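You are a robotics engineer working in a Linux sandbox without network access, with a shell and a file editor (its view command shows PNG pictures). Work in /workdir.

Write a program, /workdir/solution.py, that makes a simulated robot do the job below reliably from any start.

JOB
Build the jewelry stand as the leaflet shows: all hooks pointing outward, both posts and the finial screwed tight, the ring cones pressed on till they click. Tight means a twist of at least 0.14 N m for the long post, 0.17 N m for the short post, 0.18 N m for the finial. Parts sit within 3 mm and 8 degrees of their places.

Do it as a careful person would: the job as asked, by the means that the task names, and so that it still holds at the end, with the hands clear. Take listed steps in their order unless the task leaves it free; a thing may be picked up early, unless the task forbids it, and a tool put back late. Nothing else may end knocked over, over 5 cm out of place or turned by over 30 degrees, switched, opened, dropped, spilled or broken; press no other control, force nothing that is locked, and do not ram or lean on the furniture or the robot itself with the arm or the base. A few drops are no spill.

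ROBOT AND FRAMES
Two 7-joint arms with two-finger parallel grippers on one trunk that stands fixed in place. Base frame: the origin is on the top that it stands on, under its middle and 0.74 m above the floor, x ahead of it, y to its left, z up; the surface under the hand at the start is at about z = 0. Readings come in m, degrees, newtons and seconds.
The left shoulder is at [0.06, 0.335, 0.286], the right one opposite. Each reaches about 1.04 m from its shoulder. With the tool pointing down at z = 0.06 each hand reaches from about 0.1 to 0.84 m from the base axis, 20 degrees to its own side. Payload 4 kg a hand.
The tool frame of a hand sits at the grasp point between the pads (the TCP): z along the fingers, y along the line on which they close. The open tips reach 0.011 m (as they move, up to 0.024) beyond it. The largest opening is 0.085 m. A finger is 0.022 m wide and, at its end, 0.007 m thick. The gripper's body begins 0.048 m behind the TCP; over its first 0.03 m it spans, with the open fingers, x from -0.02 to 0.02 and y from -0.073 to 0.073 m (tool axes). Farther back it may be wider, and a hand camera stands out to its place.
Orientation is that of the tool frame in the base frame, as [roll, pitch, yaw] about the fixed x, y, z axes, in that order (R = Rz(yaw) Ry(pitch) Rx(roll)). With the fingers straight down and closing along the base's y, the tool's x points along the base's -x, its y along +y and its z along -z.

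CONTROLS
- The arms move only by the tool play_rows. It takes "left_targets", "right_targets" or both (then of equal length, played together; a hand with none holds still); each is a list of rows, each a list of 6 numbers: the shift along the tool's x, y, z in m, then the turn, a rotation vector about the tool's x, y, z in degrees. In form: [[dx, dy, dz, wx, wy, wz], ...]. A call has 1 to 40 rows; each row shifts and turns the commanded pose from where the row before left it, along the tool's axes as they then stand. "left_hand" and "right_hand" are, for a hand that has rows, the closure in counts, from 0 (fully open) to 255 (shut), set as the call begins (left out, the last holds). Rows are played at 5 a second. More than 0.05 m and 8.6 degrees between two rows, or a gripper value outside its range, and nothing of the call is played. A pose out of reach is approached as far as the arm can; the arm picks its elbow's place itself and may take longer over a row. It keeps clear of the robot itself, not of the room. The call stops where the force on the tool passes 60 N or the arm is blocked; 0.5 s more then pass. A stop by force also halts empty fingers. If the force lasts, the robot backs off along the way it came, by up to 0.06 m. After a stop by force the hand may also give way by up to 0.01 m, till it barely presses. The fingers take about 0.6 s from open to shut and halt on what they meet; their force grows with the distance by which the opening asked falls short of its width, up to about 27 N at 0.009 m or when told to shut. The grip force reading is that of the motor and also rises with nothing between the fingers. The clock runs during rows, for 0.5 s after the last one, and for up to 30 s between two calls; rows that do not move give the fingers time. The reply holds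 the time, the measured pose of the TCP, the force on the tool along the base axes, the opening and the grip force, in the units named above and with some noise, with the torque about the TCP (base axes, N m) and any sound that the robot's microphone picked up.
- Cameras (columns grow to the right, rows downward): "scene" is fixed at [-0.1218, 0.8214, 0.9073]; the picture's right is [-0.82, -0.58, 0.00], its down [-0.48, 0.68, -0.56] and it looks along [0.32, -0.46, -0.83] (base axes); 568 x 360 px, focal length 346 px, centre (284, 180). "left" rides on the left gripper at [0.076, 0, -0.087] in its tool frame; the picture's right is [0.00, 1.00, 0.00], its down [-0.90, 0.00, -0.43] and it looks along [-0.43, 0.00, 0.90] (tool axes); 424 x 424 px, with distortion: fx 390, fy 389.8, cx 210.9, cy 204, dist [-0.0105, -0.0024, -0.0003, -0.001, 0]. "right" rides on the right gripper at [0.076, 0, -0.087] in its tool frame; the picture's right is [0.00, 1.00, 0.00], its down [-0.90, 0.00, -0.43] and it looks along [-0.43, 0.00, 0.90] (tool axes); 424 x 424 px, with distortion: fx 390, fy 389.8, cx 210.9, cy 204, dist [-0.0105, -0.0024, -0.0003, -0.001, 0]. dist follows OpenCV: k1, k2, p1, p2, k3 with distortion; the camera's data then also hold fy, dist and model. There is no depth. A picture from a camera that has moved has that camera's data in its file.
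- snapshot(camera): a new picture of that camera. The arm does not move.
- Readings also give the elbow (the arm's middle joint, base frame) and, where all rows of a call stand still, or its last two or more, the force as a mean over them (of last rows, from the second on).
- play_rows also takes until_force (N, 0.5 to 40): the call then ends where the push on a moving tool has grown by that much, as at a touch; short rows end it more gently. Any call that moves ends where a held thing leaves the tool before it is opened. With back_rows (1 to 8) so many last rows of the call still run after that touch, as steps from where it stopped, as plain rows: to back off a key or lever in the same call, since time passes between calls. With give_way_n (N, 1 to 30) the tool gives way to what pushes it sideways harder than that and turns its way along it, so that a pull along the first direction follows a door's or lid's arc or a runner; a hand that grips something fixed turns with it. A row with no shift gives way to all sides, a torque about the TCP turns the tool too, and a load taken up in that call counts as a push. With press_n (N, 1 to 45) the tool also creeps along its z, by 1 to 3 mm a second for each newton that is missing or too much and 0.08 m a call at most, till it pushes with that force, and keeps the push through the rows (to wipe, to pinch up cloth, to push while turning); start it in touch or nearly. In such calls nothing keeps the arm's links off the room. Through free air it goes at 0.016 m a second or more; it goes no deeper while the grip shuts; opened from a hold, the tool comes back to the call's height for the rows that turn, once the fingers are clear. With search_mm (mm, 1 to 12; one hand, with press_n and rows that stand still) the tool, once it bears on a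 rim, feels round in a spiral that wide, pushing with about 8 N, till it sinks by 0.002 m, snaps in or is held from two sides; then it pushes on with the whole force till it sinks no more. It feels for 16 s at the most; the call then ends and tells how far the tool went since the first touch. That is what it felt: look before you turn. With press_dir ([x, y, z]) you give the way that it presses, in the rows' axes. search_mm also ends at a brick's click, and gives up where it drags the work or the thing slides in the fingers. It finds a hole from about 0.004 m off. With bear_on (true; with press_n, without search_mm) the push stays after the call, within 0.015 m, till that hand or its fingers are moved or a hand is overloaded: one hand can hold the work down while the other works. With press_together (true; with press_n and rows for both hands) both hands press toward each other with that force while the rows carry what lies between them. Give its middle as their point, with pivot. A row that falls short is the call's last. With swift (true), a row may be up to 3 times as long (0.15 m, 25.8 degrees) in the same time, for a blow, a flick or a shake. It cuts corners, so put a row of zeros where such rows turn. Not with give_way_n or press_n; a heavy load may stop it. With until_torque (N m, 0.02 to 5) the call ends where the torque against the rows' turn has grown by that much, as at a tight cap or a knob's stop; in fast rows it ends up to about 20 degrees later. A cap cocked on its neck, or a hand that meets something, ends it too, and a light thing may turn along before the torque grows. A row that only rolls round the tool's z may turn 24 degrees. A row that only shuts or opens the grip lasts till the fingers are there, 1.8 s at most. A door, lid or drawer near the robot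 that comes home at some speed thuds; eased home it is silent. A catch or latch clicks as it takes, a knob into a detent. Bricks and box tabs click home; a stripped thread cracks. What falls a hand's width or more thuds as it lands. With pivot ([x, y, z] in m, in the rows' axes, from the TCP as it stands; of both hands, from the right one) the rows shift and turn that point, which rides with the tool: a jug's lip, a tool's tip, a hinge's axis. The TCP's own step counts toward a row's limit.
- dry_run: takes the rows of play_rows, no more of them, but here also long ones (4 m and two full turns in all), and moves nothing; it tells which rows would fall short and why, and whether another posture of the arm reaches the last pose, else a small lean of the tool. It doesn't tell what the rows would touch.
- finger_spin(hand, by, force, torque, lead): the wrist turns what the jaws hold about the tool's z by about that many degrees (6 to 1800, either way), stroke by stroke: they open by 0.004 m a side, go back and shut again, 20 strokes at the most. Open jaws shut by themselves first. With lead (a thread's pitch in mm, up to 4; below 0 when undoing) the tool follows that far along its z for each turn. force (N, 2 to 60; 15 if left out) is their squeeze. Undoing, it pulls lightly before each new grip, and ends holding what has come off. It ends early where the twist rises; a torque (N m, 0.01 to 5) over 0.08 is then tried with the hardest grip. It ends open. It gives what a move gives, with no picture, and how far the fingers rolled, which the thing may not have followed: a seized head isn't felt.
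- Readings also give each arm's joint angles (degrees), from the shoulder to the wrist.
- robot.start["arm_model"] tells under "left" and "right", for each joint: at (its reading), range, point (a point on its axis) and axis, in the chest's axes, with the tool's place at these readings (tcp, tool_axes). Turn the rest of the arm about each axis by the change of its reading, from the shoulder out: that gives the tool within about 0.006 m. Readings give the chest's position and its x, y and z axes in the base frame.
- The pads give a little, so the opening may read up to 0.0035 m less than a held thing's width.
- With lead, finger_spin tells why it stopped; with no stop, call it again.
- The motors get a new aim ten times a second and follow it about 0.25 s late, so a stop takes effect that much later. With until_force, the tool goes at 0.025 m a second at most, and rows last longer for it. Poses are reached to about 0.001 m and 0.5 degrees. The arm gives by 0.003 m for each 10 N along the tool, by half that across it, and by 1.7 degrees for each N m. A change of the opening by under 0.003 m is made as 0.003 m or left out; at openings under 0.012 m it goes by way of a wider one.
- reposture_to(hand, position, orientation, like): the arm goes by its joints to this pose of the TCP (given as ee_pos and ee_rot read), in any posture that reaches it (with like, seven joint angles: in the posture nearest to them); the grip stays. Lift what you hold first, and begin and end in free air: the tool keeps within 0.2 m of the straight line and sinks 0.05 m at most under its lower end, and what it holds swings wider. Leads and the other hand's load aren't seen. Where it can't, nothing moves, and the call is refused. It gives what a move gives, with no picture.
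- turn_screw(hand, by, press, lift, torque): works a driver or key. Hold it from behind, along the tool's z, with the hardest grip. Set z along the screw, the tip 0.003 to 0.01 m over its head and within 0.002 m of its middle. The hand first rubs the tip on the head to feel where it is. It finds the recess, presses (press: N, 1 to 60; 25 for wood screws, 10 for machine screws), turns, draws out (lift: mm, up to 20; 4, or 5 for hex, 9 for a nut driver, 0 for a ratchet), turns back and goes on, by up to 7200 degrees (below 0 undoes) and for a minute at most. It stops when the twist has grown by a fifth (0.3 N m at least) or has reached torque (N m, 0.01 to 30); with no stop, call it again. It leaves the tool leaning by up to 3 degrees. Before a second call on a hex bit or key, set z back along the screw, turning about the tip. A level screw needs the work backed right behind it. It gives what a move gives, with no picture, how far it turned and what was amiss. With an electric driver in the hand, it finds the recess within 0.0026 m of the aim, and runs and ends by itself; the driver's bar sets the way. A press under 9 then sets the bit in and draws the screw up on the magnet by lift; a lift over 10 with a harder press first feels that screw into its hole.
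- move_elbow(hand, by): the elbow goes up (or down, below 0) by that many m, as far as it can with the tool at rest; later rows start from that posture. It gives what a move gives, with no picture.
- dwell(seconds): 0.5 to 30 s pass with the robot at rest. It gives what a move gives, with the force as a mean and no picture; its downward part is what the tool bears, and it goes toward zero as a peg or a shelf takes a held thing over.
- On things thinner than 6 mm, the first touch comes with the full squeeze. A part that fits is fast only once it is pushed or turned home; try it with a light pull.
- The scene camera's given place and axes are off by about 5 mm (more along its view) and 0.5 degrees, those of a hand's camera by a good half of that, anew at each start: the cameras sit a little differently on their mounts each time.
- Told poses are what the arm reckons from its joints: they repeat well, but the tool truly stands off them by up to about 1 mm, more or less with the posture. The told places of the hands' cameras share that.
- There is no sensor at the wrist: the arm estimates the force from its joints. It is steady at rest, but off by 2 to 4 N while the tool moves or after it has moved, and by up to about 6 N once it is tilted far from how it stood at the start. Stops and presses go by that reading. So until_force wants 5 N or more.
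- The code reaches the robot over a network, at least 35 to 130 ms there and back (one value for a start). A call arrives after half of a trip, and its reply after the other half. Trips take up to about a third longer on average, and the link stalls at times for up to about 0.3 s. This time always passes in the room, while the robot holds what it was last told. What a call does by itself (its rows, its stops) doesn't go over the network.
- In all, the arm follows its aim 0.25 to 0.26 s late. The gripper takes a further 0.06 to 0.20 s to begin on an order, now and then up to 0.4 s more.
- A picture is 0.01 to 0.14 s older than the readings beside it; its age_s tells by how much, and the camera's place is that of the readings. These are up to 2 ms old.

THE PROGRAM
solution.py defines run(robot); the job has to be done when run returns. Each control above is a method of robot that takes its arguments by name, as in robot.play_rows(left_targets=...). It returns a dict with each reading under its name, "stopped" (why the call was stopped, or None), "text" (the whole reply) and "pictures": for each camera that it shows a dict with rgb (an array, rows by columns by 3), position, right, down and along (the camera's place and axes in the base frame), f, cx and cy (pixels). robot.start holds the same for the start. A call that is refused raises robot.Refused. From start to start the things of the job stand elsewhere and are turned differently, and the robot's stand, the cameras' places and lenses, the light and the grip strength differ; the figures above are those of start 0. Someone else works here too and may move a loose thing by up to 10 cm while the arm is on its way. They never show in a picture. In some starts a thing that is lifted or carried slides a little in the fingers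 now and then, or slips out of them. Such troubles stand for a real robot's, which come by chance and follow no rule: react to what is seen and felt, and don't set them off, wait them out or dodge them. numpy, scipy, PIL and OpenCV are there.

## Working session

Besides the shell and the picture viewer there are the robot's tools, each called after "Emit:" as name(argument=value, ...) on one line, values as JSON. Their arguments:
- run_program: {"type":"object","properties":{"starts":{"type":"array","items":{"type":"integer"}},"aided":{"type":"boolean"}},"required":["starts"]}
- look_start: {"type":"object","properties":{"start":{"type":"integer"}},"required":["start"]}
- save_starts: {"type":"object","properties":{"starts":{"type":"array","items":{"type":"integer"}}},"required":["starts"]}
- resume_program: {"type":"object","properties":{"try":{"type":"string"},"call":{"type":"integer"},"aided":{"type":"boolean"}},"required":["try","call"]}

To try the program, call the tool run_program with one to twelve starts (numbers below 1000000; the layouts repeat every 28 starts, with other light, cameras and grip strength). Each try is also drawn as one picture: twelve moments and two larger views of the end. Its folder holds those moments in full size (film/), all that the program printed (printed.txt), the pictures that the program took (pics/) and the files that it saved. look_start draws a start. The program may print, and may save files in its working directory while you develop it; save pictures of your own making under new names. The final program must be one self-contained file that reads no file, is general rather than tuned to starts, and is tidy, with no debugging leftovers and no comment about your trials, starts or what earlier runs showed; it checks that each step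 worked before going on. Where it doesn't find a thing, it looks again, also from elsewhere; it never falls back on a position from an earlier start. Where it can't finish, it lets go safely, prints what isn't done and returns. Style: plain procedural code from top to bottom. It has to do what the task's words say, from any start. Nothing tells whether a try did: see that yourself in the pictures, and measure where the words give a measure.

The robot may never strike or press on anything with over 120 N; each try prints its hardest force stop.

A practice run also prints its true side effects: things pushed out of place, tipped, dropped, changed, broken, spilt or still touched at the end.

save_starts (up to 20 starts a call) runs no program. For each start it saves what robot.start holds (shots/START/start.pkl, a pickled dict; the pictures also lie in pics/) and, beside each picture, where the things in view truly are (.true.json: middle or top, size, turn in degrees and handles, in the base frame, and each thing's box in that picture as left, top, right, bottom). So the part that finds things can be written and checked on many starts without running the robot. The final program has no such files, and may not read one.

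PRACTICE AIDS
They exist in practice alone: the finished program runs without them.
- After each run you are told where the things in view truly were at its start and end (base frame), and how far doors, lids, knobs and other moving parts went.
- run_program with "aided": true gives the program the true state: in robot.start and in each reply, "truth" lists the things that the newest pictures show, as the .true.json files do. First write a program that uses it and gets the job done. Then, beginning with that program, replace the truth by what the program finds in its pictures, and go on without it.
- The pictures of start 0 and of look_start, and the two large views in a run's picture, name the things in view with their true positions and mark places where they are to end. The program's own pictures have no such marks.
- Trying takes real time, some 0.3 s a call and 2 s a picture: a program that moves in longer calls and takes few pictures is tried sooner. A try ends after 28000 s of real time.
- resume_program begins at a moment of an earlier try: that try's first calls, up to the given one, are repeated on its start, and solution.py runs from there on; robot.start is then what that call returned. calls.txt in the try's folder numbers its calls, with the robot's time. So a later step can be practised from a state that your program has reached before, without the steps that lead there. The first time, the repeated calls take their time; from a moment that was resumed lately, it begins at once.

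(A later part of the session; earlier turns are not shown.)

```bash
cd /workdir && ls && wc -l src/*.py && ls runs/016_start0 | head -20 && wc -l runs/016_start*/log.txt
```

```text
__pycache__
b.sh
base0.py
build.sh
devvis.py
dv.py
mont.py
pics
pv.py
runs
shots
solution.py
src
start0
sub.py
t1.py
t10.py
t11.py
t2.py
t3.py
t4.py
t4b.py
t5.py
t6.py
t7.py
t8.py
t9.py
tmp
truth.py
   52 src/DEV.py
   62 src/DEVOLD_motion.py
   30 src/T_a.py
   18 src/T_b.py
   17 src/T_survey.py
   93 src/a_base.py
  122 src/b_shapes.py
  174 src/c_pictures.py
  123 src/d_room.py
  173 src/e_motion.py
  146 src/f_finding.py
  147 src/g_survey.py
  188 src/h_grasps.py
  157 src/i_handling.py
  214 src/j_building.py
 1716 total
c0035.pkl
c0042.pkl
c0044.pkl
c0051.pkl
c0057.pkl
c0059.pkl
c0066.pkl
c0074.pkl
c0076.pkl
c0086.pkl
c0094.pkl
c0096.pkl
c0108.pkl
c0117.pkl
c0125.pkl
c0133.pkl
c0141.pkl
c0149.pkl
c0151.pkl
c0162.pkl
   310 runs/016_start0/log.txt
   685 runs/016_start2/log.txt
   696 runs/016_start4/log.txt
  1691 total
```

```bash
cd /workdir && cat src/a_base.py src/b_shapes.py
```

```text
from itertools import islice

import cv2
import numpy as np
from scipy.spatial import ConvexHull, cKDTree
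from scipy.spatial.transform import Rotation

HANDS = ("left", "right")
OTHER = {"left": "right", "right": "left"}
SHOULDER = {"left": np.array([0.06, 0.33, 0.286]), "right": np.array([0.06, -0.33, 0.286])}
JOINT_SIGN = {"left": np.array([-1, 1, 1, 1, 1, 1, 1]), "right": np.array([1, 1, -1, 1, -1, 1, -1])}
UPPER_ARM, FOREARM, WRIST_TO_TCP = 0.4208, 0.3144, 0.3095
OPEN = 0.0853
STILL = [0.0] * 6

state = {}


# ---------------------------------------------------------------- poses

def shift(x=0.0, y=0.0, z=0.0):
    pose = np.eye(4)
    pose[:3, 3] = x, y, z
    return pose


def turn(axis, degrees):
    i, j = {"x": (1, 2), "y": (2, 0), "z": (0, 1)}[axis]
    cos, sin = np.cos(np.radians(degrees)), np.sin(np.radians(degrees))
    pose = np.eye(4)
    pose[i, i], pose[i, j], pose[j, i], pose[j, j] = cos, -sin, sin, cos
    return pose


def make_pose(position, axes):
    pose = np.eye(4)
    pose[:3, :3], pose[:3, 3] = axes, position
    return pose


def inverse(pose):
    return make_pose(-pose[:3, :3].T @ pose[:3, 3], pose[:3, :3].T)


def apply(pose, points):
    return np.asarray(points) @ pose[:3, :3].T + pose[:3, 3]


def twist_pose(twist):
    return make_pose(twist[:3], Rotation.from_rotvec(twist[3:]).as_matrix())


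def gap(a, b):
    """Distance in metres and angle in degrees between two poses."""
    cos = (np.trace(a[:3, :3].T @ b[:3, :3]) - 1) / 2
    return np.linalg.norm(a[:3, 3] - b[:3, 3]), np.degrees(np.arccos(np.clip(cos, -1, 1)))


def heading(vector):
    return np.degrees(np.arctan2(vector[1], vector[0]))


def wrap(degrees, period=360):
    return (degrees + period / 2) % period - period / 2


# ---------------------------------------------------------------- arm kinematics

def arm_chain(hand, joints):
    """Elbow, wrist and tool pose for joint angles that are all counted about +z and +y."""
    upper = shift(*SHOULDER[hand]) @ turn("z", joints[0]) @ turn("y", joints[1]) @ shift(z=UPPER_ARM)
    lower = upper @ turn("z", joints[2]) @ turn("y", joints[3]) @ shift(z=FOREARM)
    tool = lower @ turn("z", joints[4]) @ turn("y", joints[5]) @ turn("z", joints[6] + 180) @ shift(z=WRIST_TO_TCP)
    return upper[:3, 3], lower[:3, 3], tool


def solve_arm(hand, tools, room=12):
    """For each of many tool poses, the two elbow-up postures; NaN where out of reach or too near the wrist's limits."""
    reach = tools[:, :3, 3] - WRIST_TO_TCP * tools[:, :3, 2] - SHOULDER[hand]
    span = np.linalg.norm(reach, axis=1)
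    bend = np.arccos(np.clip((span ** 2 - UPPER_ARM ** 2 - FOREARM ** 2) / (2 * UPPER_ARM * FOREARM), -1, 1))
    rise = np.arccos(np.clip((span ** 2 + UPPER_ARM ** 2 - FOREARM ** 2) / (2 * UPPER_ARM * span), -1, 1))
    swing, lean = np.arctan2(reach[:, 1], reach[:, 0]), np.arccos(reach[:, 2] / span) - rise
    wrist = Rotation.from_euler("ZY", np.c_[swing, lean + bend]).as_matrix().transpose(0, 2, 1) @ tools[:, :3, :3]
    first = np.degrees(np.c_[swing, lean, 0 * lean, bend, np.arctan2(wrist[:, 1, 2], wrist[:, 0, 2]),
                             np.arccos(wrist[:, 2, 2].clip(-1, 1)), np.arctan2(-wrist[:, 2, 1], wrist[:, 2, 0])])
    both = np.stack([first, wrap(first * [1, 1, 1, 1, 1, -1, 1] + [0, 0, 0, 0, 180, 0, 180])], 1)
    usable = (np.abs(both[..., 4:]) < [175 - room, 117 - room / 2, 175 - room]).all(2) & (np.abs(span - 0.4895) < 0.2375)[:, None]
    return np.where(usable[..., None], both, np.nan)


def postures(hand, tool, room=12):
    return sorted([joints for joints in solve_arm(hand, tool[None], room)[0] if np.isfinite(joints[0])], key=lambda joints: abs(joints[4]))


# ---------------------------------------------------------------- shapes, as lists of convex solids given in millimetres

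def block(x0, x1, y0, y1, z0, z1):
    return np.array([[x, y, z] for x in (x0, x1) for y in (y0, y1) for z in (z0, z1)]) / 1000


def lathe(*profile, at=(0, 0), sides=20):
    """A round solid from pairs of height and radius."""
    angles = np.arange(sides) * 2 * np.pi / sides
    return np.array([[at[0] + r * np.cos(a), at[1] + r * np.sin(a), z] for z, r in profile for a in angles]) / 1000


def wire(start, end, radius):
    run, rise = end[0] - start[0], end[1] - start[1]
    along = shift(start[0] / 1000, 0, start[1] / 1000) @ turn("y", heading([rise, run]))
    return apply(along, lathe((0, radius), (np.hypot(run, rise), radius), sides=8))


def hook(bend):
    knob = lathe((20.2, 1), (21.5, 2.3), (23.9, 2.3), (25.2, 1), at=(bend + 6.45, 0), sides=8)
    return [block(-7, 7, -7, 7, 0, 18), block(-3.4, 3.4, -3.4, 3.4, -11.5, 0),
            wire((7, 9.6), (bend, 6.7), 1.3), wire((bend, 6.7), (bend + 6.45, 22.7), 1.3), knob]


def hub(ways):
    arm = [block(12, 33, -2.8, 2.8, 2.5, 8.7), block(32.65, 47.35, -7.35, 7.35, 0, 13)]
    return [lathe((0, 13), (26, 13))] + [apply(turn("z", 360 * i / ways), solid) for i in range(ways) for solid in arm]


def post(length):
    return [lathe((0, 12.2), (length, 12.2)), lathe((length, 3.75), (length + 38, 3.75), sides=12)]


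def mirror():
    rim = [np.vstack([apply(turn("y", a), block(29.5, 32, -4, 4, 0, 0)) for a in (angle, angle + 15)]) + [0, 0, 0.05]
           for angle in range(0, 360, 15)]
    return rim + [block(-17, 17, -3, 3, 14, 20)]


SLAB_TOP = 0.018
PEGS = [(125, 0), (90, 40), (90, -40)]
RING, SLOT = (-108, -28), (-100, 46)
SHAPE = {
    "slab": [block(-150, 150, -70, 70, 0, 17.5)],
    "mirror": mirror(),
    "dish": [lathe((0, 21.6), (8, 24.4), (26, 27.3), sides=32)],
    "cone": [lathe((0, 12), (15.5, 12), (54, 3.8), (57.6, 2.5))],
    "long post": post(70),
    "short post": post(40),
    "finial": [lathe((0, 13.3), (16, 13.3)), lathe((16, 9.9), (19.8, 6)), lathe((19.8, 6), (25.8, 9.9), (30.2, 8.3), (38.3, 1.7))],
    "six-way hub": hub(6),
    "four-way hub": hub(4),
    "long hook": hook(50),
    "short hook": hook(30),
}
FITTINGS = [lathe((18, 3.7), (30, 3.7)), lathe((18, 27), (24, 27), at=RING, sides=32),
            block(SLOT[0] - 20.5, SLOT[0] + 20.5, SLOT[1] - 7, SLOT[1] + 7, 18, 32),
            *[lathe((18, 2.75), (25, 2.75), at=peg, sides=12) for peg in PEGS]]
LEAFLET = [np.array([[x, y, z] for x, z in ((0, 0), (152, 260), (162, 260), (192, 0)) for y in (-216, 216)]) / 1000]
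COUNT = dict.fromkeys(SHAPE, 1) | {"cone": 3, "long hook": 6, "short hook": 4}
COLOUR = dict.fromkeys(SHAPE, "metal") | {"slab": "marble", "dish": "teal", "cone": "pink"}
ROUND = ("dish", "cone", "long post", "short post", "finial")
PERIOD = dict.fromkeys(SHAPE, 360) | {"slab": 180, "mirror": 180, "six-way hub": 60, "four-way hub": 90}
LEAST_AREA = dict.fromkeys(SHAPE, 250) | {"slab": 15000, "dish": 700, "six-way hub": 1000, "four-way hub": 800, "long hook": 130, "short hook": 130}


def resting(kind, attitude=np.eye(4)):
    """The pose in which a part with this attitude lies on the table, with its main body over the origin."""
    solids = [apply(attitude, solid) for solid in SHAPE[kind]]
    middle = np.vstack(solids).mean(0) if kind == "mirror" else solids[0].mean(0)
    return shift(-middle[0], -middle[1], -min(0 if kind == "mirror" else 1, np.vstack(solids)[:, 2].min())) @ attitude


RESTS = {kind: [resting(kind)] for kind in SHAPE}
for name, tilt in (("cone", 101), ("long post", 90), ("short post", 90), ("finial", 90)):
    RESTS[name].append(resting(name, turn("y", tilt)))
for name, tilt in (("long hook", 20), ("short hook", 32)):
    RESTS[name] = [resting(name, attitude) for attitude in (turn("x", 90), turn("x", -90), turn("y", tilt))]


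def placed(solids, pose):
    return [apply(pose, solid) for solid in solids]


def skin(solids, spacing):
    """Points all over the surface of some solids."""
    points = []
    for solid in solids:
        for a, b, c in solid[ConvexHull(solid, qhull_options="QJ").simplices]:
            steps = np.linspace(0, 1, int(max(np.linalg.norm([b - a, c - a, c - b], axis=1)) / spacing) + 2)
            u, v = np.meshgrid(steps, steps)
            inside = u + v < 1.0001
            points.append(a + np.outer(u[inside], b - a) + np.outer(v[inside], c - a))
    points = np.vstack(points)
    return points[np.unique(np.round(points / spacing), axis=0, return_index=True)[1]]


SKIN = {kind: skin(SHAPE[kind], 0.003) for kind in SHAPE if kind != "slab"}
SKIN["slab"] = np.vstack([skin(SHAPE["slab"], 0.008), skin(FITTINGS, 0.004)])


def tip_reach(width):
    """How far the finger tips reach beyond the TCP at an opening."""
    return np.sqrt(0.0575 ** 2 - (width / 2 - 0.0056) ** 2) - 0.0337


def pads(width):
    half, tip = 500 * width + 0.1, 1000 * tip_reach(width)
    edge = [(5.75 + 5.3 * np.cos(a), tip - 5.3 + 5.3 * np.sin(a)) for a in np.radians([0, 22, 45, 68, 90])] + [(11.05, tip - 37)]
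    return [np.array([[sx * x, sy * y, z] for x, z in edge for sx in (1, -1) for y in (half, half + 6.45)]) / 1000 for sy in (1, -1)]


def finger_links(width):
    half, tip = 500 * width, 1000 * tip_reach(width)
    return [solid * [1, side, 1] for side in (1, -1)
            for solid in (block(-8, 8, half + 5, half + 13, tip - 40, tip - 7), block(-14, 14, half + 2, half + 29, tip - 70, tip - 38))]


HAND_BODY = [block(-20, 20, -74, 74, -105, -48), block(-38, 38, -38, 38, -140, -85), block(20, 100, -18, 18, -125, -86),
             block(-57, -20, -25, 25, -128, -86), block(-46, 81, -46, 46, -178, -136), block(-46, 46, -46, 46, -350, -178)]
```

```bash
cd /workdir && cat src/c_pictures.py src/d_room.py
```

```text
# ---------------------------------------------------------------- pictures

def ramp(values, low, high):
    return np.clip((values - low) / (high - low), 0, 1).astype(np.float32)


def disc(radius):
    return cv2.getStructuringElement(cv2.MORPH_ELLIPSE, (2 * int(radius) + 1,) * 2)


def tidy(mask, radius):
    """A mask without its specks and thin streaks."""
    return cv2.morphologyEx(mask.astype(np.uint8), cv2.MORPH_OPEN, disc(max(1, radius)))


def table_tint(camera, tint, light):
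    """The table's tint and brightness in this camera: those of the greenest large area seen lately."""
    smooth = cv2.blur(tint, (9, 9))
    green = -smooth.sum(2) / 2
    level = np.percentile(green[(light > 25) & (np.abs(smooth[..., 0] - smooth[..., 1]) < 0.2)], 92)
    chosen = (np.abs(green - level) < 0.04) & (np.abs(smooth[..., 0] - smooth[..., 1]) < 0.2)
    if (level > 0.11 and chosen.mean() > 0.15) or camera not in state["table tint"]:
        middle = np.median(smooth[chosen], 0) if level > 0.11 else np.array([-0.2, -0.17])
        chosen = np.linalg.norm(smooth - middle, axis=2) < 0.06
        state["table tint"][camera] = (np.median(smooth[chosen], 0), np.median(light[chosen])) if chosen.any() else (middle, 100)
    return state["table tint"][camera]


def told_eye(picture):
    return make_pose(picture["position"], Rotation.from_matrix(np.array([picture["right"], picture["down"], picture["along"]]).T).as_matrix())


def make_view(camera, picture, width=None):
    """A straightened picture with its camera and, for each colour of the job, every pixel's share of it."""
    lens = np.array([[picture["f"], 0, picture["cx"]], [0, picture.get("fy", picture["f"]), picture["cy"]], [0, 0, 1]])
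    rgb = cv2.undistort(np.array(picture["rgb"], np.uint8), lens, np.array(picture.get("dist", np.zeros(5)))).astype(np.float32)
    soft = cv2.GaussianBlur(rgb, (0, 0), 0.7) + 3
    tint = np.log(soft[..., [0, 2]] / soft[..., 1:2])
    middle, level = table_tint(camera, tint, soft[..., 1])
    red, blue, light = tint[..., 0] - middle[0], tint[..., 1] - middle[1], soft[..., 1] / level
    view = {"camera": camera, "rgb": rgb, "lens": lens, "told": told_eye(picture), "width": width, "light": light,
            "table": ramp(np.hypot(red, blue), 0.14, 0.07),
            "brass": ramp(blue, -0.1, -0.4) * ramp(-blue - 0.8 * red, -0.06, 0.08),
            "wood": ramp(red, 0.22, 0.32) * ramp(blue, 0.0, -0.08) * ramp(-blue - 0.8 * red, 0.08, -0.04),
            "pink": ramp(red, 0.24, 0.4) * ramp(blue, -0.05, 0.05),
            "teal": ramp(red, -0.06, -0.22),
            "marble": ramp(red, 0.04, 0.14) * ramp(blue, -0.16, -0.04) * ramp(red, 0.42, 0.32),
            "finger": ramp(red, 0.04, 0.16) * ramp(blue, -0.3, -0.1) * ramp(light, 1.7, 1.3)}
    size = 0.001 * lens[0, 0] / view["told"][2, 3]
    pale = tidy(sum(view[colour] for colour in ("table", "wood", "brass", "pink", "teal")) < 0.5, 2 * size)
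    view["pale"] = tidy(cv2.morphologyEx(tidy(pale, 6 * size), cv2.MORPH_CLOSE, disc(7 * size)), 22 * size)
    view["pale"] = cv2.dilate(view["pale"], disc(11 * size)) & pale | view["pale"]
    others = view["pale"] | tidy(view["wood"] > 0.5, 3 * size) | tidy(view["pink"] + view["teal"] > 0.5, 2 * size)
    view["silver"] = ramp(np.hypot(np.maximum(red, 0), blue), 0.06, 0.17) * (1 - cv2.dilate(others, disc(3)))
    aim_view(view)
    return view


def aim_view(view):
    """Sets a view's camera from the calibration and marks the pixels that the fingers leave free."""
    camera = view["camera"]
    view["eye"] = view["told"] @ state["mount error"].get(camera, np.eye(4))
    view["free"] = np.ones(view["rgb"].shape[:2], np.uint8)
    if view["width"] is not None:
        view["tool"] = view["told"] @ inverse(state["mount"][camera])
        fingers = silhouette(view, placed(pads(view["width"]) + finger_links(view["width"]), view["tool"]))
        view["free"] = 1 - cv2.dilate(fingers, disc(3 if camera in state["mount error"] else 20))
    view["slab"] = silhouette(view, placed(SHAPE["slab"], state["slab"]["pose"]) if state["slab"] else [])
    view["metal"] = np.maximum(view["brass"], view["silver"] * (1 - cv2.dilate(view["slab"], disc(4))))


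def project(view, points):
    local = (points - view["eye"][:3, 3]) @ view["eye"][:3, :3]
    return local[:, :2] / np.maximum(local[:, 2:], 0.01) * np.diag(view["lens"])[:2] + view["lens"][:2, 2]


def back_project(view, pixels, height):
    """Where the rays through some pixels meet a level plane."""
    pixels = np.atleast_2d(pixels)
    rays = np.c_[(pixels - view["lens"][:2, 2]) / np.diag(view["lens"])[:2], np.ones(len(pixels))] @ view["eye"][:3, :3].T
    return view["eye"][:3, 3] + rays * (height - view["eye"][2, 3]) / np.minimum(rays[:, 2:], -0.01)


def paint(outlines, size):
    mask = np.zeros(size, np.uint8)
    for outline in outlines:
        cv2.fillConvexPoly(mask, cv2.convexHull(np.round(outline.clip(-9000, 9000) * 16).astype(np.int32)), 1, shift=4)
    return mask


def silhouette(view, solids):
    return paint([project(view, solid) for solid in solids], view["free"].shape)


def pick_pixels(image, pixels):
    """The values of an image at whole pixels, and zero outside it."""
    column, row = np.round(pixels).astype(int).T
    inside = (column >= 0) & (column < image.shape[1]) & (row >= 0) & (row < image.shape[0])
    return np.where(inside, image[row.clip(0, image.shape[0] - 1), column.clip(0, image.shape[1] - 1)], 0)


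def sample(image, pixels):
    return cv2.remap(image, pixels.astype(np.float32), None, cv2.INTER_LINEAR, borderMode=cv2.BORDER_REPLICATE)


def contour(view, solids, free):
    """Points along the outline that some solids show in a view, with their pixels, outward normals and the share in sight."""
    flats, points, normals = [project(view, solid) for solid in solids], [], []
    for solid, flat in zip(solids, flats):
        first = cv2.convexHull(flat.astype(np.float32), returnPoints=False).ravel()
        second = np.roll(first, -1)
        sides = flat[second] - flat[first]
        lengths = np.linalg.norm(sides, axis=1) + 1e-9
        ends = np.r_[0, np.cumsum(lengths)]
        along = np.linspace(0, ends[-1], int(np.clip(ends[-1] / 2, 4, 400)) + 2)[1:-1]
        side = np.searchsorted(ends, along) - 1
        part = ((along - ends[side]) / lengths[side])[:, None]
        points.append(solid[first[side]] * (1 - part) + solid[second[side]] * part)
        normals.append(sides[side, ::-1] * [1, -1] / lengths[side, None])
    points, normals = np.vstack(points), np.vstack(normals)
    pixels = project(view, points)
    covered = paint([2 * flat + 0.5 for flat in flats], 2 * np.array(free.shape))
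    outer = sum(pick_pixels(covered, 2 * (pixels + step * normals) + 0.5) for step in (1.2, 3)) == 0
    seen = outer & (pick_pixels(free, pixels + 3 * normals) > 0) & (pick_pixels(free, pixels - 2 * normals) > 0)
    return points[seen], pixels[seen], normals[seen], seen.sum() / max(1, outer.sum())


def find_edges(view, colour, pixels, normals, reach):
    """How far along each normal the colour ends, and whether it does end there."""
    steps = np.arange(-reach - 3, reach + 3.01, 0.5)
    shares = sample(view[colour], pixels[:, None] + steps[:, None] * normals[:, None])
    sums = np.cumsum(np.c_[np.zeros(len(shares)), shares], 1)
    at = np.arange(6, len(steps) - 6)
    drop = (sums[:, at] - sums[:, at - 4] - sums[:, at + 5] + sums[:, at + 1]) / 4
    best = np.argmax(drop * (1 - 0.3 * (steps[at] / reach) ** 2), 1)
    rough, fine = steps[at][best], np.arange(-2.5, 2.51, 0.5)
    colours = sample(view["rgb"], pixels[:, None] + (rough[:, None] + fine)[..., None] * normals[:, None])
    change = colours[:, :3].mean(1) - colours[:, -3:].mean(1)
    slopes = np.maximum(np.einsum("nsc,nc->ns", colours[:, :-2] - colours[:, 2:], change), 0) ** 2 + 1e-9
    return rough + (slopes * fine[1:-1]).sum(1) / slopes.sum(1), drop.max(1) > 0.22


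def fit(sights, pose, play, frame=None, reaches=(8, 5, 3, 2)):
    """Moves a pose until the outlines of its solids lie on the edges in the pictures.

    A sight is a view, a colour, solids and a mask of the usable pixels. The play tells how far the pose may be off, in
    millimetres along and degrees about the axes of the frame (by default level axes at the pose).
    Returns the pose, the share of the outline in sight that matches, and the share that is in sight."""
    frame = shift(*pose[:3, 3]) if frame is None else frame
    play = np.r_[np.array(play[:3]) / 1000, np.radians(play[3:])]
    local, twist = inverse(frame) @ pose, np.zeros(6)
    for reach in (*reaches, 0):
        pose = frame @ twist_pose(twist) @ local
        centre = frame[:3, 3] + frame[:3, :3] @ twist[:3]
        slopes, misses, total, shown = [np.zeros((0, 6))], [np.zeros(0)], 0, []
        for view, colour, solids, free in sights:
            points, pixels, normals, share = contour(view, placed(solids, pose), free)
            total += len(points)
            shown.append(share)
            if len(points):
                miss, found = find_edges(view, colour, pixels, normals, reach or 2)
                points, pixels, normals = points[found], pixels[found], normals[found]
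                pull = np.array([((project(view, points + 1e-5 * axis) - pixels) * normals).sum(1) for axis in np.eye(3)]).T / 1e-5
                slopes.append(np.c_[pull @ frame[:3, :3], np.cross(points - centre, pull) @ frame[:3, :3]] * play)
                misses.append(miss[found])
        slopes, misses, step = np.vstack(slopes), np.concatenate(misses), np.zeros(6)
        if not reach:
            return pose, (np.abs(misses) < 1.3).sum() / max(total, 8), max(shown)
        for _ in range(4):
            weights = 1 / (1 + ((misses - slopes @ step) / max(0.5, reach / 4)) ** 2)
            step = np.linalg.solve(slopes.T @ (slopes * weights[:, None]) + 2 * np.eye(6), slopes.T @ (weights * misses) - 2 * twist / play)
        twist = twist + step * play


# ---------------------------------------------------------------- the room: table edges, the leaflet and low clutter

def grid(step, *heights):
    return np.stack(np.meshgrid(np.arange(-0.4, 1.1, step), np.arange(-1.2, 1.2, step), heights), -1).reshape(-1, 3)


def column(start, end, radius):
    return np.c_[np.linspace(start, end, 24), np.full(24, radius)]


ROBOT_BODY = np.vstack([column((0, 0, 0), (0, 0, 0.08), 0.06), column((0.04, 0, 0.08), (-0.06, 0, 0.08), 0.04),
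                        column((0, 0, 0.08), (-0.25, 0, 0.8), 0.04),
                        *[column(SHOULDER[hand] * [1, 1, 0], SHOULDER[hand], 0.05) for hand in HANDS]])
FINE_GRID = grid(0.004, 0.001)


def bare_table(view):
    return tidy((view["table"] > 0.5) & view["free"], 4)


def widen_table(view):
    """Adds what a view shows of the table to its known outline. Past the outline there may be a wall, except behind the robot."""
    shown = back_project(view, np.argwhere(bare_table(view)[::3, ::3])[:, ::-1] * 3.0, 0)[:, :2]
    points = np.vstack([state["table"], shown[np.linalg.norm(shown, axis=1) < 1.5]])
    hull = ConvexHull(points)
    state["table"], state["edges"] = points[hull.vertices], hull.equations
    state["walls"] = hull.equations[hull.equations[:, 0] > -0.6]


def inside(points, edges):
    """How far some points lie inside the nearest of some edges."""
    return -(points[:, :2] @ edges[:, :2].T + edges[:, 2]).max(1)


def map_leaflet(views):
    """Places the leaflet, as an obstacle, on the large patch of the table that is always hidden by something pale."""
    cells, slab = grid(0.01, 0), state["slab"]["pose"]
    local = np.abs(apply(inverse(slab), cells))
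    cells = cells[(inside(cells, state["edges"]) > 0.03) & (local[:, :2] > [0.17, 0.09]).any(1) & (local.max(1) < 0.55)]
    hidden, bare = np.zeros((2, len(cells)), bool)
    for view in views:
        hidden |= pick_pixels(view["free"] & view["pale"], project(view, cells)) > 0
        bare |= pick_pixels(view["free"] & ~cv2.dilate(view["pale"], disc(1)), project(view, cells)) > 0
    cells = cells[hidden & ~bare & (cKDTree(ROBOT_BODY[:, :2]).query(cells[:, :2])[0] > 0.12)]
    crowd = cKDTree(cells).query_ball_point(cells, 0.12, return_length=True)
    if len(cells) == 0 or crowd.max() < 150:
        return
    core = cells[crowd > 0.8 * crowd.max()].mean(0)
    cells, options = cells[np.linalg.norm(cells - core, axis=1) < 0.28], []
    for yaw in heading(core - slab[:3, 3]) + np.arange(-50, 50):
        local = apply(turn("z", -yaw), cells)
        front = np.percentile(local[:, 0], 1.5)
        foot = local[local[:, 0] < front + 0.03, 1]
        options.append((len(foot), turn("z", yaw) @ shift(front, np.median(foot))))
    pose = max(options, key=lambda option: option[0])[1]
    pose = fit([(view, "marble", LEAFLET, view["free"]) for view in views], pose, (10, 10, 0.1, 0.1, 0.1, 3), reaches=(16, 10, 5))[0]
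    state["leaflet"] = apply(pose, skin(LEAFLET, 0.012))


def map_clutter(view):
    """Notes where a view shows something low on the table that is not a known part, such as a rack."""
    known = silhouette(view, [solid for thing in state["things"] for solid in placed(SHAPE[thing["kind"]], thing["pose"])])
    coloured = (sum(view[colour] for colour in ("wood", "metal", "pink", "teal")) > 0.5) & ~cv2.dilate(known, disc(5))
    stray = tidy(coloured, 2) | tidy(view["wood"] > 0.5, 3)
    near = np.flatnonzero(np.abs(FINE_GRID[:, :2] - view["eye"][:2, 3]).max(1) < 0.45)
    near = near[inside(FINE_GRID[near], state["edges"]) > 0.02]
    low, high = project(view, FINE_GRID[near]), project(view, FINE_GRID[near] + [0, 0, 0.013])
    usable = view["free"] & ~view["pale"] & (stray | ~known)
    shown = (pick_pixels(usable, low) > 0) & (pick_pixels(usable, high) > 0)
    state["clutter"][near[shown]] = (pick_pixels(stray, low) & pick_pixels(stray, high))[shown]


def obstacles(hand=None, without=None):
    """Everything to keep clear of, as points with a radius; for a given hand also the other arm."""
    arm = []
    if hand:
        elbow, wrist, tool = arm_chain(OTHER[hand], joints_of(OTHER[hand]))
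        arm = [column(SHOULDER[OTHER[hand]], elbow, 0.07), column(elbow, wrist, 0.06), column(wrist, tool[:3, 3], 0.1)]
    clutter = FINE_GRID[state["clutter"]]
    groups = [(state["leaflet"], 0.006), (clutter + [0, 0, 0.007], 0.002), (clutter + [0, 0, 0.014], 0.002)]
    groups += [(apply(thing["pose"], SKIN[thing["kind"]]), 0.0005) for thing in state["things"]
               if thing is not without and thing is not state["held"]]
    return np.vstack([ROBOT_BODY, *arm, *[np.c_[points, np.full(len(points), radius)] for points, radius in groups]])


def hand_shape(width, load=()):
    """The hand at an opening, with the solids that it holds: corners, boxes and the margins that they need."""
    solids = pads(width) + finger_links(width) + HAND_BODY + list(load)
    margins = np.array([0.0] * 2 + [0.001] * 4 + [0.004] * len(HAND_BODY) + [0.0] * len(load))
    low, high = np.array([solid.min(0) for solid in solids]), np.array([solid.max(0) for solid in solids])
    return {"corners": np.vstack(solids), "corner margins": np.repeat(margins, [len(solid) for solid in solids]),
            "middles": (low + high) / 2, "halves": (high - low) / 2, "margins": margins}


def floor_room(tools, shape):
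    """The room that a hand has above the table, counted five times over as the table's height is well known."""
    heights = tools[..., 2, :3] @ shape["corners"].T + tools[..., 2, 3:]
    return 5 * (heights - shape["corner margins"] - 0.001).min(-1)


def clearance(tool, shape, points, links=()):
    """The room in metres, up to 0.03, that a hand and some points on its arm have at a pose."""
    corners = apply(tool, shape["corners"])
    room = min(0.03, floor_room(tool, shape), inside(corners, state["walls"]).min())
    high = points[points[:, 2] > 0.1]
    for link in links:
        room = min(room, (np.linalg.norm(high[:, :3] - link, axis=1) - high[:, 3]).min() - 0.05, inside(link[None], state["walls"])[0] - 0.05)
    points = points[points[:, 2] + points[:, 3] > corners[:, 2].min() - 0.03]
    points = points[np.abs(points[:, 0] - tool[0, 3]) < 0.45]
    local = (points[:, :3] - tool[:3, 3]) @ tool[:3, :3]
    near = (np.abs(local[:, 0]) < 0.13 + points[:, 3]) & (np.abs(local[:, 1]) < 0.11 + points[:, 3]) & (local[:, 2] < 0.15)
    local, radii = local[near].T.copy(), points[near, 3]
    for middle, half, margin in zip(shape["middles"], shape["halves"], shape["margins"]):
        beyond = np.maximum(np.abs(local - middle[:, None]) - half[:, None], 0)
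        room = min(room, (np.sqrt((beyond * beyond).sum(0)) - radii).min(initial=1) - margin)
    return room


def posture_clearance(hand, joints, shape, points):
    elbow, wrist, tool = arm_chain(hand, joints)
    return clearance(tool, shape, points, (elbow, (elbow + wrist) / 2, (elbow + 3 * wrist) / 4))
```

```bash
cd /workdir && cat src/e_motion.py src/f_finding.py
```

```text
# ---------------------------------------------------------------- moving

class Trouble(Exception):
    """A step did not go as planned."""


class Blocked(Trouble):
    """The arm cannot get to a place this way."""


def tool_pose(hand):
    reading = state["reading"]
    return make_pose(reading[hand + "_ee_pos"], Rotation.from_euler("xyz", reading[hand + "_ee_rot"], degrees=True).as_matrix())


def joints_of(hand):
    return np.array(state["reading"][hand + "_joint angles"]) * JOINT_SIGN[hand]


def opening(hand):
    return state["reading"][hand + "_gripper_width"]


def call(control, **arguments):
    """Runs one of the robot's controls, and notes sounds and the loss of a held part."""
    try:
        reply = state["reading"] = getattr(state["robot"], control)(**arguments)
    except state["robot"].Refused as refusal:
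        raise Blocked(f"{control} was refused: {refusal}") from refusal
    state["heard"] += str(reply.get("heard", ""))
    held = state["held"]
    if held and (opening(held["hand"]) < 0.002 or "left the" in str(reply["stopped"])):
        state["held"], held["pose"] = None, tool_pose(held["hand"]) @ held["grip"]
        forget(held)
        raise Trouble(f"the {held['kind']} slipped out of the fingers")
    return reply


def play(hand, rows, width=None, **options):
    if width is not None:
        options[hand + "_hand"] = int(np.clip(round(255 * (1 - width / OPEN)), 0, 255))
    return call("play_rows", **{hand + "_targets": rows}, **options)


def set_jaws(hand, width):
    play(hand, [STILL], width)


def open_jaws(hand):
    if opening(hand) < OPEN - 0.002:
        set_jaws(hand, OPEN)


def move(hand, *poses, step=0.04, **options):
    """Moves the tool in straight lines through some poses."""
    start, rows = tool_pose(hand), []
    for goal in poses:
        distance, angle = gap(start, goal)
        count = int(np.ceil(max(distance / step, angle / 7, 1)))
        spin = Rotation.from_matrix(start[:3, :3].T @ goal[:3, :3]).as_rotvec() / count
        for i in range(count):
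            axes = start[:3, :3] @ Rotation.from_rotvec(i * spin).as_matrix()
            rows.append([float(value) for value in (*(axes.T @ (goal[:3, 3] - start[:3, 3]) / count), *np.degrees(spin))])
        start = goal
    for first in range(0, len(rows), 40):
        if play(hand, rows[first:first + 40], **options)["stopped"]:
            break
    return state["reading"]


def raised(pose, height):
    return shift(z=height) @ pose


def carried_shape(hand):
    held = state["held"]
    return hand_shape(opening(hand), placed(SHAPE[held["kind"]], held["grip"]) if held and held["hand"] == hand else ())


def effort(hand, joints):
    """How much it takes to get to a posture, in degrees of the joint that has farthest to go."""
    return np.abs(joints - joints_of(hand)).max() + 80 * (OTHER[hand] not in state["parked"])


def routes(hand, goal):
    """Series of postures by which the arm gets to a goal posture without touching anything, the roomy ones first."""
    start, shape, points = joints_of(hand), carried_shape(hand), obstacles(hand)
    at_ends = min(posture_clearance(hand, joints, shape, points) for joints in (start, goal)) - 0.003
    ends = np.array([arm_chain(hand, joints)[2][:3, 3] for joints in (start, goal)])

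    def higher(joints, height, position=None):
        tool = arm_chain(hand, joints)[2]
        options = postures(hand, raised(tool if position is None else make_pose(position, tool[:3, :3]), height), room=2)
        return min(options, key=lambda option: np.abs(option - joints).max(), default=joints)

    def folded(joints, lean, bend):
        return np.array([joints[0], lean, 0, bend, 0, 170 - lean - bend, joints[6]])

    def is_clear(joints, needed):
        over_table = not state["held"] or inside(arm_chain(hand, joints)[2][None, :3, 3], state["edges"])[0] > min(0.05, inside(ends, state["edges"]).min() - 0.01)
        return over_table and posture_clearance(hand, joints, shape, points) >= needed

    ways = [[]] + [[higher((start + goal) / 2, height, position)] for height in (0.04, 0.12) for position in (ends.mean(0), None)]
    for height in (0.08, 0.16, 0.26):
        first, last = higher(start, height), higher(goal, height)
        ways += [[first], [last], [first, last], [first, higher((first + last) / 2, height, ends.mean(0)), last]]
    for lean, bend in ((20, 85), (0, 85), (-20, 100)):
        middle = [folded(start, lean, bend), folded(goal, lean, bend)]
        ways += [middle[:1], middle[1:], middle, [higher(start, 0.12), *middle, higher(goal, 0.12)]]
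    for needed in (min(0.018, at_ends), min(0.006, at_ends - 0.002)):
        for way in ways:
            stops = [start, *way, goal]
            legs = [np.linspace(a, b, int(np.abs(b - a).max() / 3) + 3) for a, b in zip(stops, stops[1:])]
            samples = np.vstack([leg[1:] for leg in legs])
            if all(is_clear(joints, needed) for offset in range(4) for joints in samples[offset::4]):
                yield [joints for leg in legs if np.ptp(leg, axis=0).max() > 0.1 for joints in straight_pieces(hand, leg)]


def straight_pieces(hand, leg):
    """Splits a series of postures where the tool would swing wide or dip; gives the end of each piece."""
    path = np.array([arm_chain(hand, joints)[2][:3, 3] for joints in leg])
    swing = np.linalg.norm(path - np.linspace(path[0], path[-1], len(path)), axis=1).max()
    if len(leg) < 4 or (swing < 0.16 and path[:, 2].min() > path[[0, -1], 2].min() - 0.03):
        return [leg[-1]]
    return straight_pieces(hand, leg[:len(leg) // 2 + 1]) + straight_pieces(hand, leg[len(leg) // 2:])


def go_to_posture(hand, joints):
    tool = arm_chain(hand, joints)[2]
    call("reposture_to", hand=hand, position=tool[:3, 3].tolist(), like=(joints * JOINT_SIGN[hand]).tolist(),
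         orientation=Rotation.from_matrix(tool[:3, :3]).as_euler("xyz", degrees=True).tolist())
    distance, angle = gap(tool, tool_pose(hand))
    if distance > 0.01 or angle > 3:
        raise Blocked(f"the {hand} arm did not arrive: {state['reading']['stopped']}")


def travel(hand, goal):
    """Takes the arm to a posture; where a way fails, it tries another."""
    for attempt in range(3):
        way = next(islice(routes(hand, goal), 2 * attempt, None), None)
        if way is None:
            break
        try:
            for joints in way:
                go_to_posture(hand, joints)
            return
        except Blocked as trouble:
            note("travel", trouble)
    raise Blocked(f"the {hand} arm finds no clear way")


def park(hand):
    """Raises an arm out of the other one's way."""
    if hand in state["parked"]:
        return
    side, shape, points = np.sign(SHOULDER[hand][1]), hand_shape(OPEN), obstacles(hand)
    options = [np.array([side * swing, 0, 0, 70, 0, 100, np.clip(joints_of(hand)[6], -90, 90)]) for swing in (60, 40, 20, 0)]
    travel(hand, max(options, key=lambda joints: posture_clearance(hand, joints, shape, points)))
    state["parked"].add(hand)


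def use(hand):
    park(OTHER[hand])
    state["parked"].discard(hand)


def look(hand):
    view, held = make_view(hand, state["robot"].snapshot(camera=hand)["pictures"][hand], opening(hand)), state["held"]
    if held:
        held["pose"] = view["tool"] @ held["grip"]
    return view


# ---------------------------------------------------------------- finding things

def middle_of(thing):
    return apply(thing["pose"], SHAPE[thing["kind"]][0].mean(0) if thing["kind"] != "mirror" else [0, 0, 0.05])


def is_upright(pose):
    return pose[2, 2] > 0.97


def loose(*kinds):
    return [thing for thing in state["things"] if not thing["fitted"] and thing is not state["held"]
            and (not kinds or thing["kind"] in kinds)]


def fitted(*kinds):
    return [thing for thing in state["things"] if thing["fitted"] and (not kinds or thing["kind"] in kinds)]


def solids_of(things):
    return [solid for thing in things for solid in placed(FITTINGS if thing["kind"] == "slab" else SHAPE[thing["kind"]], thing["pose"])]


def usable_pixels(view):
    """The pixels that can show a loose part: those that the fingers, what they hold and the stand leave free."""
    return view["free"] & ~cv2.dilate(silhouette(view, solids_of(fitted() + [state["held"]] * bool(state["held"]))), disc(5))


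def best_overlays(view, evidence, pixel, kinds, floor, scale):
    """Slides the outline of every resting pose over the evidence round a pixel, and gives the best few poses."""
    small = cv2.resize(evidence, None, fx=scale, fy=scale, interpolation=cv2.INTER_AREA)
    rows, columns = np.nonzero(small > 0.1)
    if not len(rows):
        return []
    spot, padded, overlays = back_project(view, pixel, floor + 0.01)[0], np.pad(small, 200), []
    for kind in kinds:
        for rest in RESTS[kind]:
            tries = []
            for yaw in [0] if kind in ROUND and is_upright(rest) else range(0, PERIOD[kind], 15 if PERIOD[kind] == 360 else 8):
                pose = shift(spot[0], spot[1], floor) @ turn("z", yaw) @ rest
                flats = [(project(view, solid) + 0.5) * scale - 0.5 for solid in placed(SHAPE[kind], pose)]
                low, high = np.floor(np.vstack(flats).min(0)).astype(int), np.ceil(np.vstack(flats).max(0)).astype(int)
                size = np.minimum(high - low + 1, 200)
                corner = np.array([columns.min(), rows.min()]) - size * 2 // 3
                end = np.array([columns.max(), rows.max()]) + size * 2 // 3 + 2
                window = padded[corner[1] + 200:end[1] + 200, corner[0] + 200:end[0] + 200]
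                template = paint([flat - low for flat in flats], size[::-1]).astype(np.float32)
                _, gain, _, at = cv2.minMaxLoc(cv2.matchTemplate(window, template, cv2.TM_CCORR))
                middle = middle_of({"kind": kind, "pose": pose})
                moved = back_project(view, project(view, middle[None]) + (corner + at - low) / scale, middle[2])[0]
                tries.append((gain, kind, shift(*(moved - middle)) @ pose))
            overlays += sorted(tries, key=lambda overlay: -overlay[0])[:2]
    return sorted(overlays, key=lambda overlay: -overlay[0])[:6]


def judge(view, kind, pose, free, evidence):
    """Fits a resting part to a view and tells how well it explains what is there."""
    sights = [(view, COLOUR[kind], SHAPE[kind], free)]
    pose, match, shown = fit(sights, pose, (6, 6, 0.2, 0.2, 0.2, 10), reaches=(8, 5, 3, 2))
    mask = silhouette(view, placed(SHAPE[kind], pose))
    ring = cv2.dilate(mask, disc(8)) & ~mask & view["free"]
    ray = view["eye"][:3, 3] - pose[:3, 3]
    distance = np.linalg.norm(ray)
    end_on = kind in ROUND and kind != "dish" and abs(ray @ pose[:3, 2]) > 0.965 * distance
    if COLOUR[kind] == "metal":
        brass = (view["brass"] * mask).sum() / max(1, (view["metal"] * mask).sum())
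        glare = (mask * (view["light"] > 1.9)).sum() > 0.2 * mask.sum()
        match *= 0.4 if (brass > 0.5 if kind == "short hook" else brass < 0.25 and not glare) else 1
    return {"kind": kind, "pose": pose, "fitted": False, "match": match, "shown": shown, "mask": mask,
            "gain": (evidence * mask).sum(), "green": ((view["table"] + view["wood"]) * ring).sum() / max(1, ring.sum()),
            "trust": match * shown / (0.3 + distance) / (1 + end_on)}


def search(view, colour, free):
    """The parts of one colour that a view shows lying about."""
    found = []
    left = (view[colour] > 0.4).astype(np.uint8) & free
    if colour != "marble":
        left &= cv2.dilate(bare_table(view), disc(30)) | view["slab"]
    count, labels = cv2.connectedComponents(cv2.dilate(left, disc(3)))
    for label in range(1, count):
        blob = left & (labels == label)
        while blob.any():
            pixel = np.argwhere(blob).mean(0)[::-1]
            spot = back_project(view, pixel, 0.01)[0]
            distance = np.linalg.norm(spot - view["eye"][:3, 3])
            area = blob.sum() * (1000 * distance / view["lens"][0, 0]) ** 2
            kinds = [kind for kind in SHAPE if COLOUR[kind] == colour and area > LEAST_AREA[kind]]
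            if not kinds or distance > 0.9 or inside(spot[None], state["edges"])[0] < 0:
                break
            on_slab = colour != "marble" and (np.abs(apply(inverse(state["slab"]["pose"]), spot)[:2]) < [0.145, 0.065]).all()
            evidence = (np.where(left & ~cv2.dilate(blob, disc(2)), 0.3, view[colour]) - 0.3).astype(np.float32) * free
            evidence = np.where(cv2.dilate(blob, disc(4)), evidence, np.minimum(evidence, 0))
            scale = min(1, distance / 0.45) / (5 if colour == "marble" else 1)
            overlays = best_overlays(view, evidence, pixel, kinds, SLAB_TOP * on_slab, scale)
            judged = [judge(view, kind, pose, free, evidence) for _, kind, pose in overlays]
            best = max(judged, key=lambda thing: thing["gain"] * (0.3 + thing["match"]), default=None)
            if best is None or best["gain"] <= 0:
                break
            if best["match"] > 0.45 and best["shown"] > 0.45 and (on_slab or best["green"] > 0.3):
                found.append({key: best[key] for key in ("kind", "pose", "fitted", "match", "shown", "trust")})
            blob &= ~cv2.dilate(best["mask"], disc(3))
            free = free & ~best["mask"]
    return found


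def find_slab(views):
    """The slab's pose; its fittings tell which way round it lies."""
    best = (0.45, None)
    for view in views:
        for thing in search(view, "marble", view["free"]):
            for yaw in (0, 180):
                sights = [(view, "marble", SHAPE["slab"], view["free"]), (view, "brass", FITTINGS, view["free"])]
                pose = fit(sights, thing["pose"] @ turn("z", yaw), (6, 6, 0.2, 0.2, 0.2, 5))[0]
                _, match, shown = fit(sights[1:], pose, (1, 1, 0.2, 0.2, 0.2, 0.5), reaches=(2,))
                best = max(best, (match * min(1, 0.4 + shown * thing["shown"]), pose), key=lambda option: option[0])
    return best[1]


def update_things(view):
    """Brings the list of loose parts up to date with a view."""
    for thing in loose():
        pixels = project(view, apply(thing["pose"], SKIN[thing["kind"]]))
        empty = np.maximum(view["table"] + view["wood"], view["slab"] * (thing["kind"] != "short hook") * (1 - view[COLOUR[thing["kind"]]]))
        if pick_pixels(empty * view["free"], pixels).mean() > 0.7:
            forget(thing)
    free, found = usable_pixels(view), []
    for colour in ("teal", "pink", "metal"):
        found += search(view, colour, free)
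        free = free & ~cv2.dilate(silhouette(view, solids_of(found)), disc(2))
    for new in found:
        old = [thing for thing in loose() if COLOUR[thing["kind"]] == COLOUR[new["kind"]]
               and np.linalg.norm(middle_of(thing)[:2] - middle_of(new)[:2]) < 0.013]
        if not old:
            state["things"].append(new)
        elif new["trust"] > 0.85 * old[0]["trust"]:
            old[0].update(new)
    map_clutter(view)


def forget(thing):
    """Strikes a part off the list, and notes that it should be looked for near its last place."""
    state["things"] = [other for other in state["things"] if other is not thing]
    state["hints"].append((thing["kind"], middle_of(thing) * [1, 1, 0]))
```

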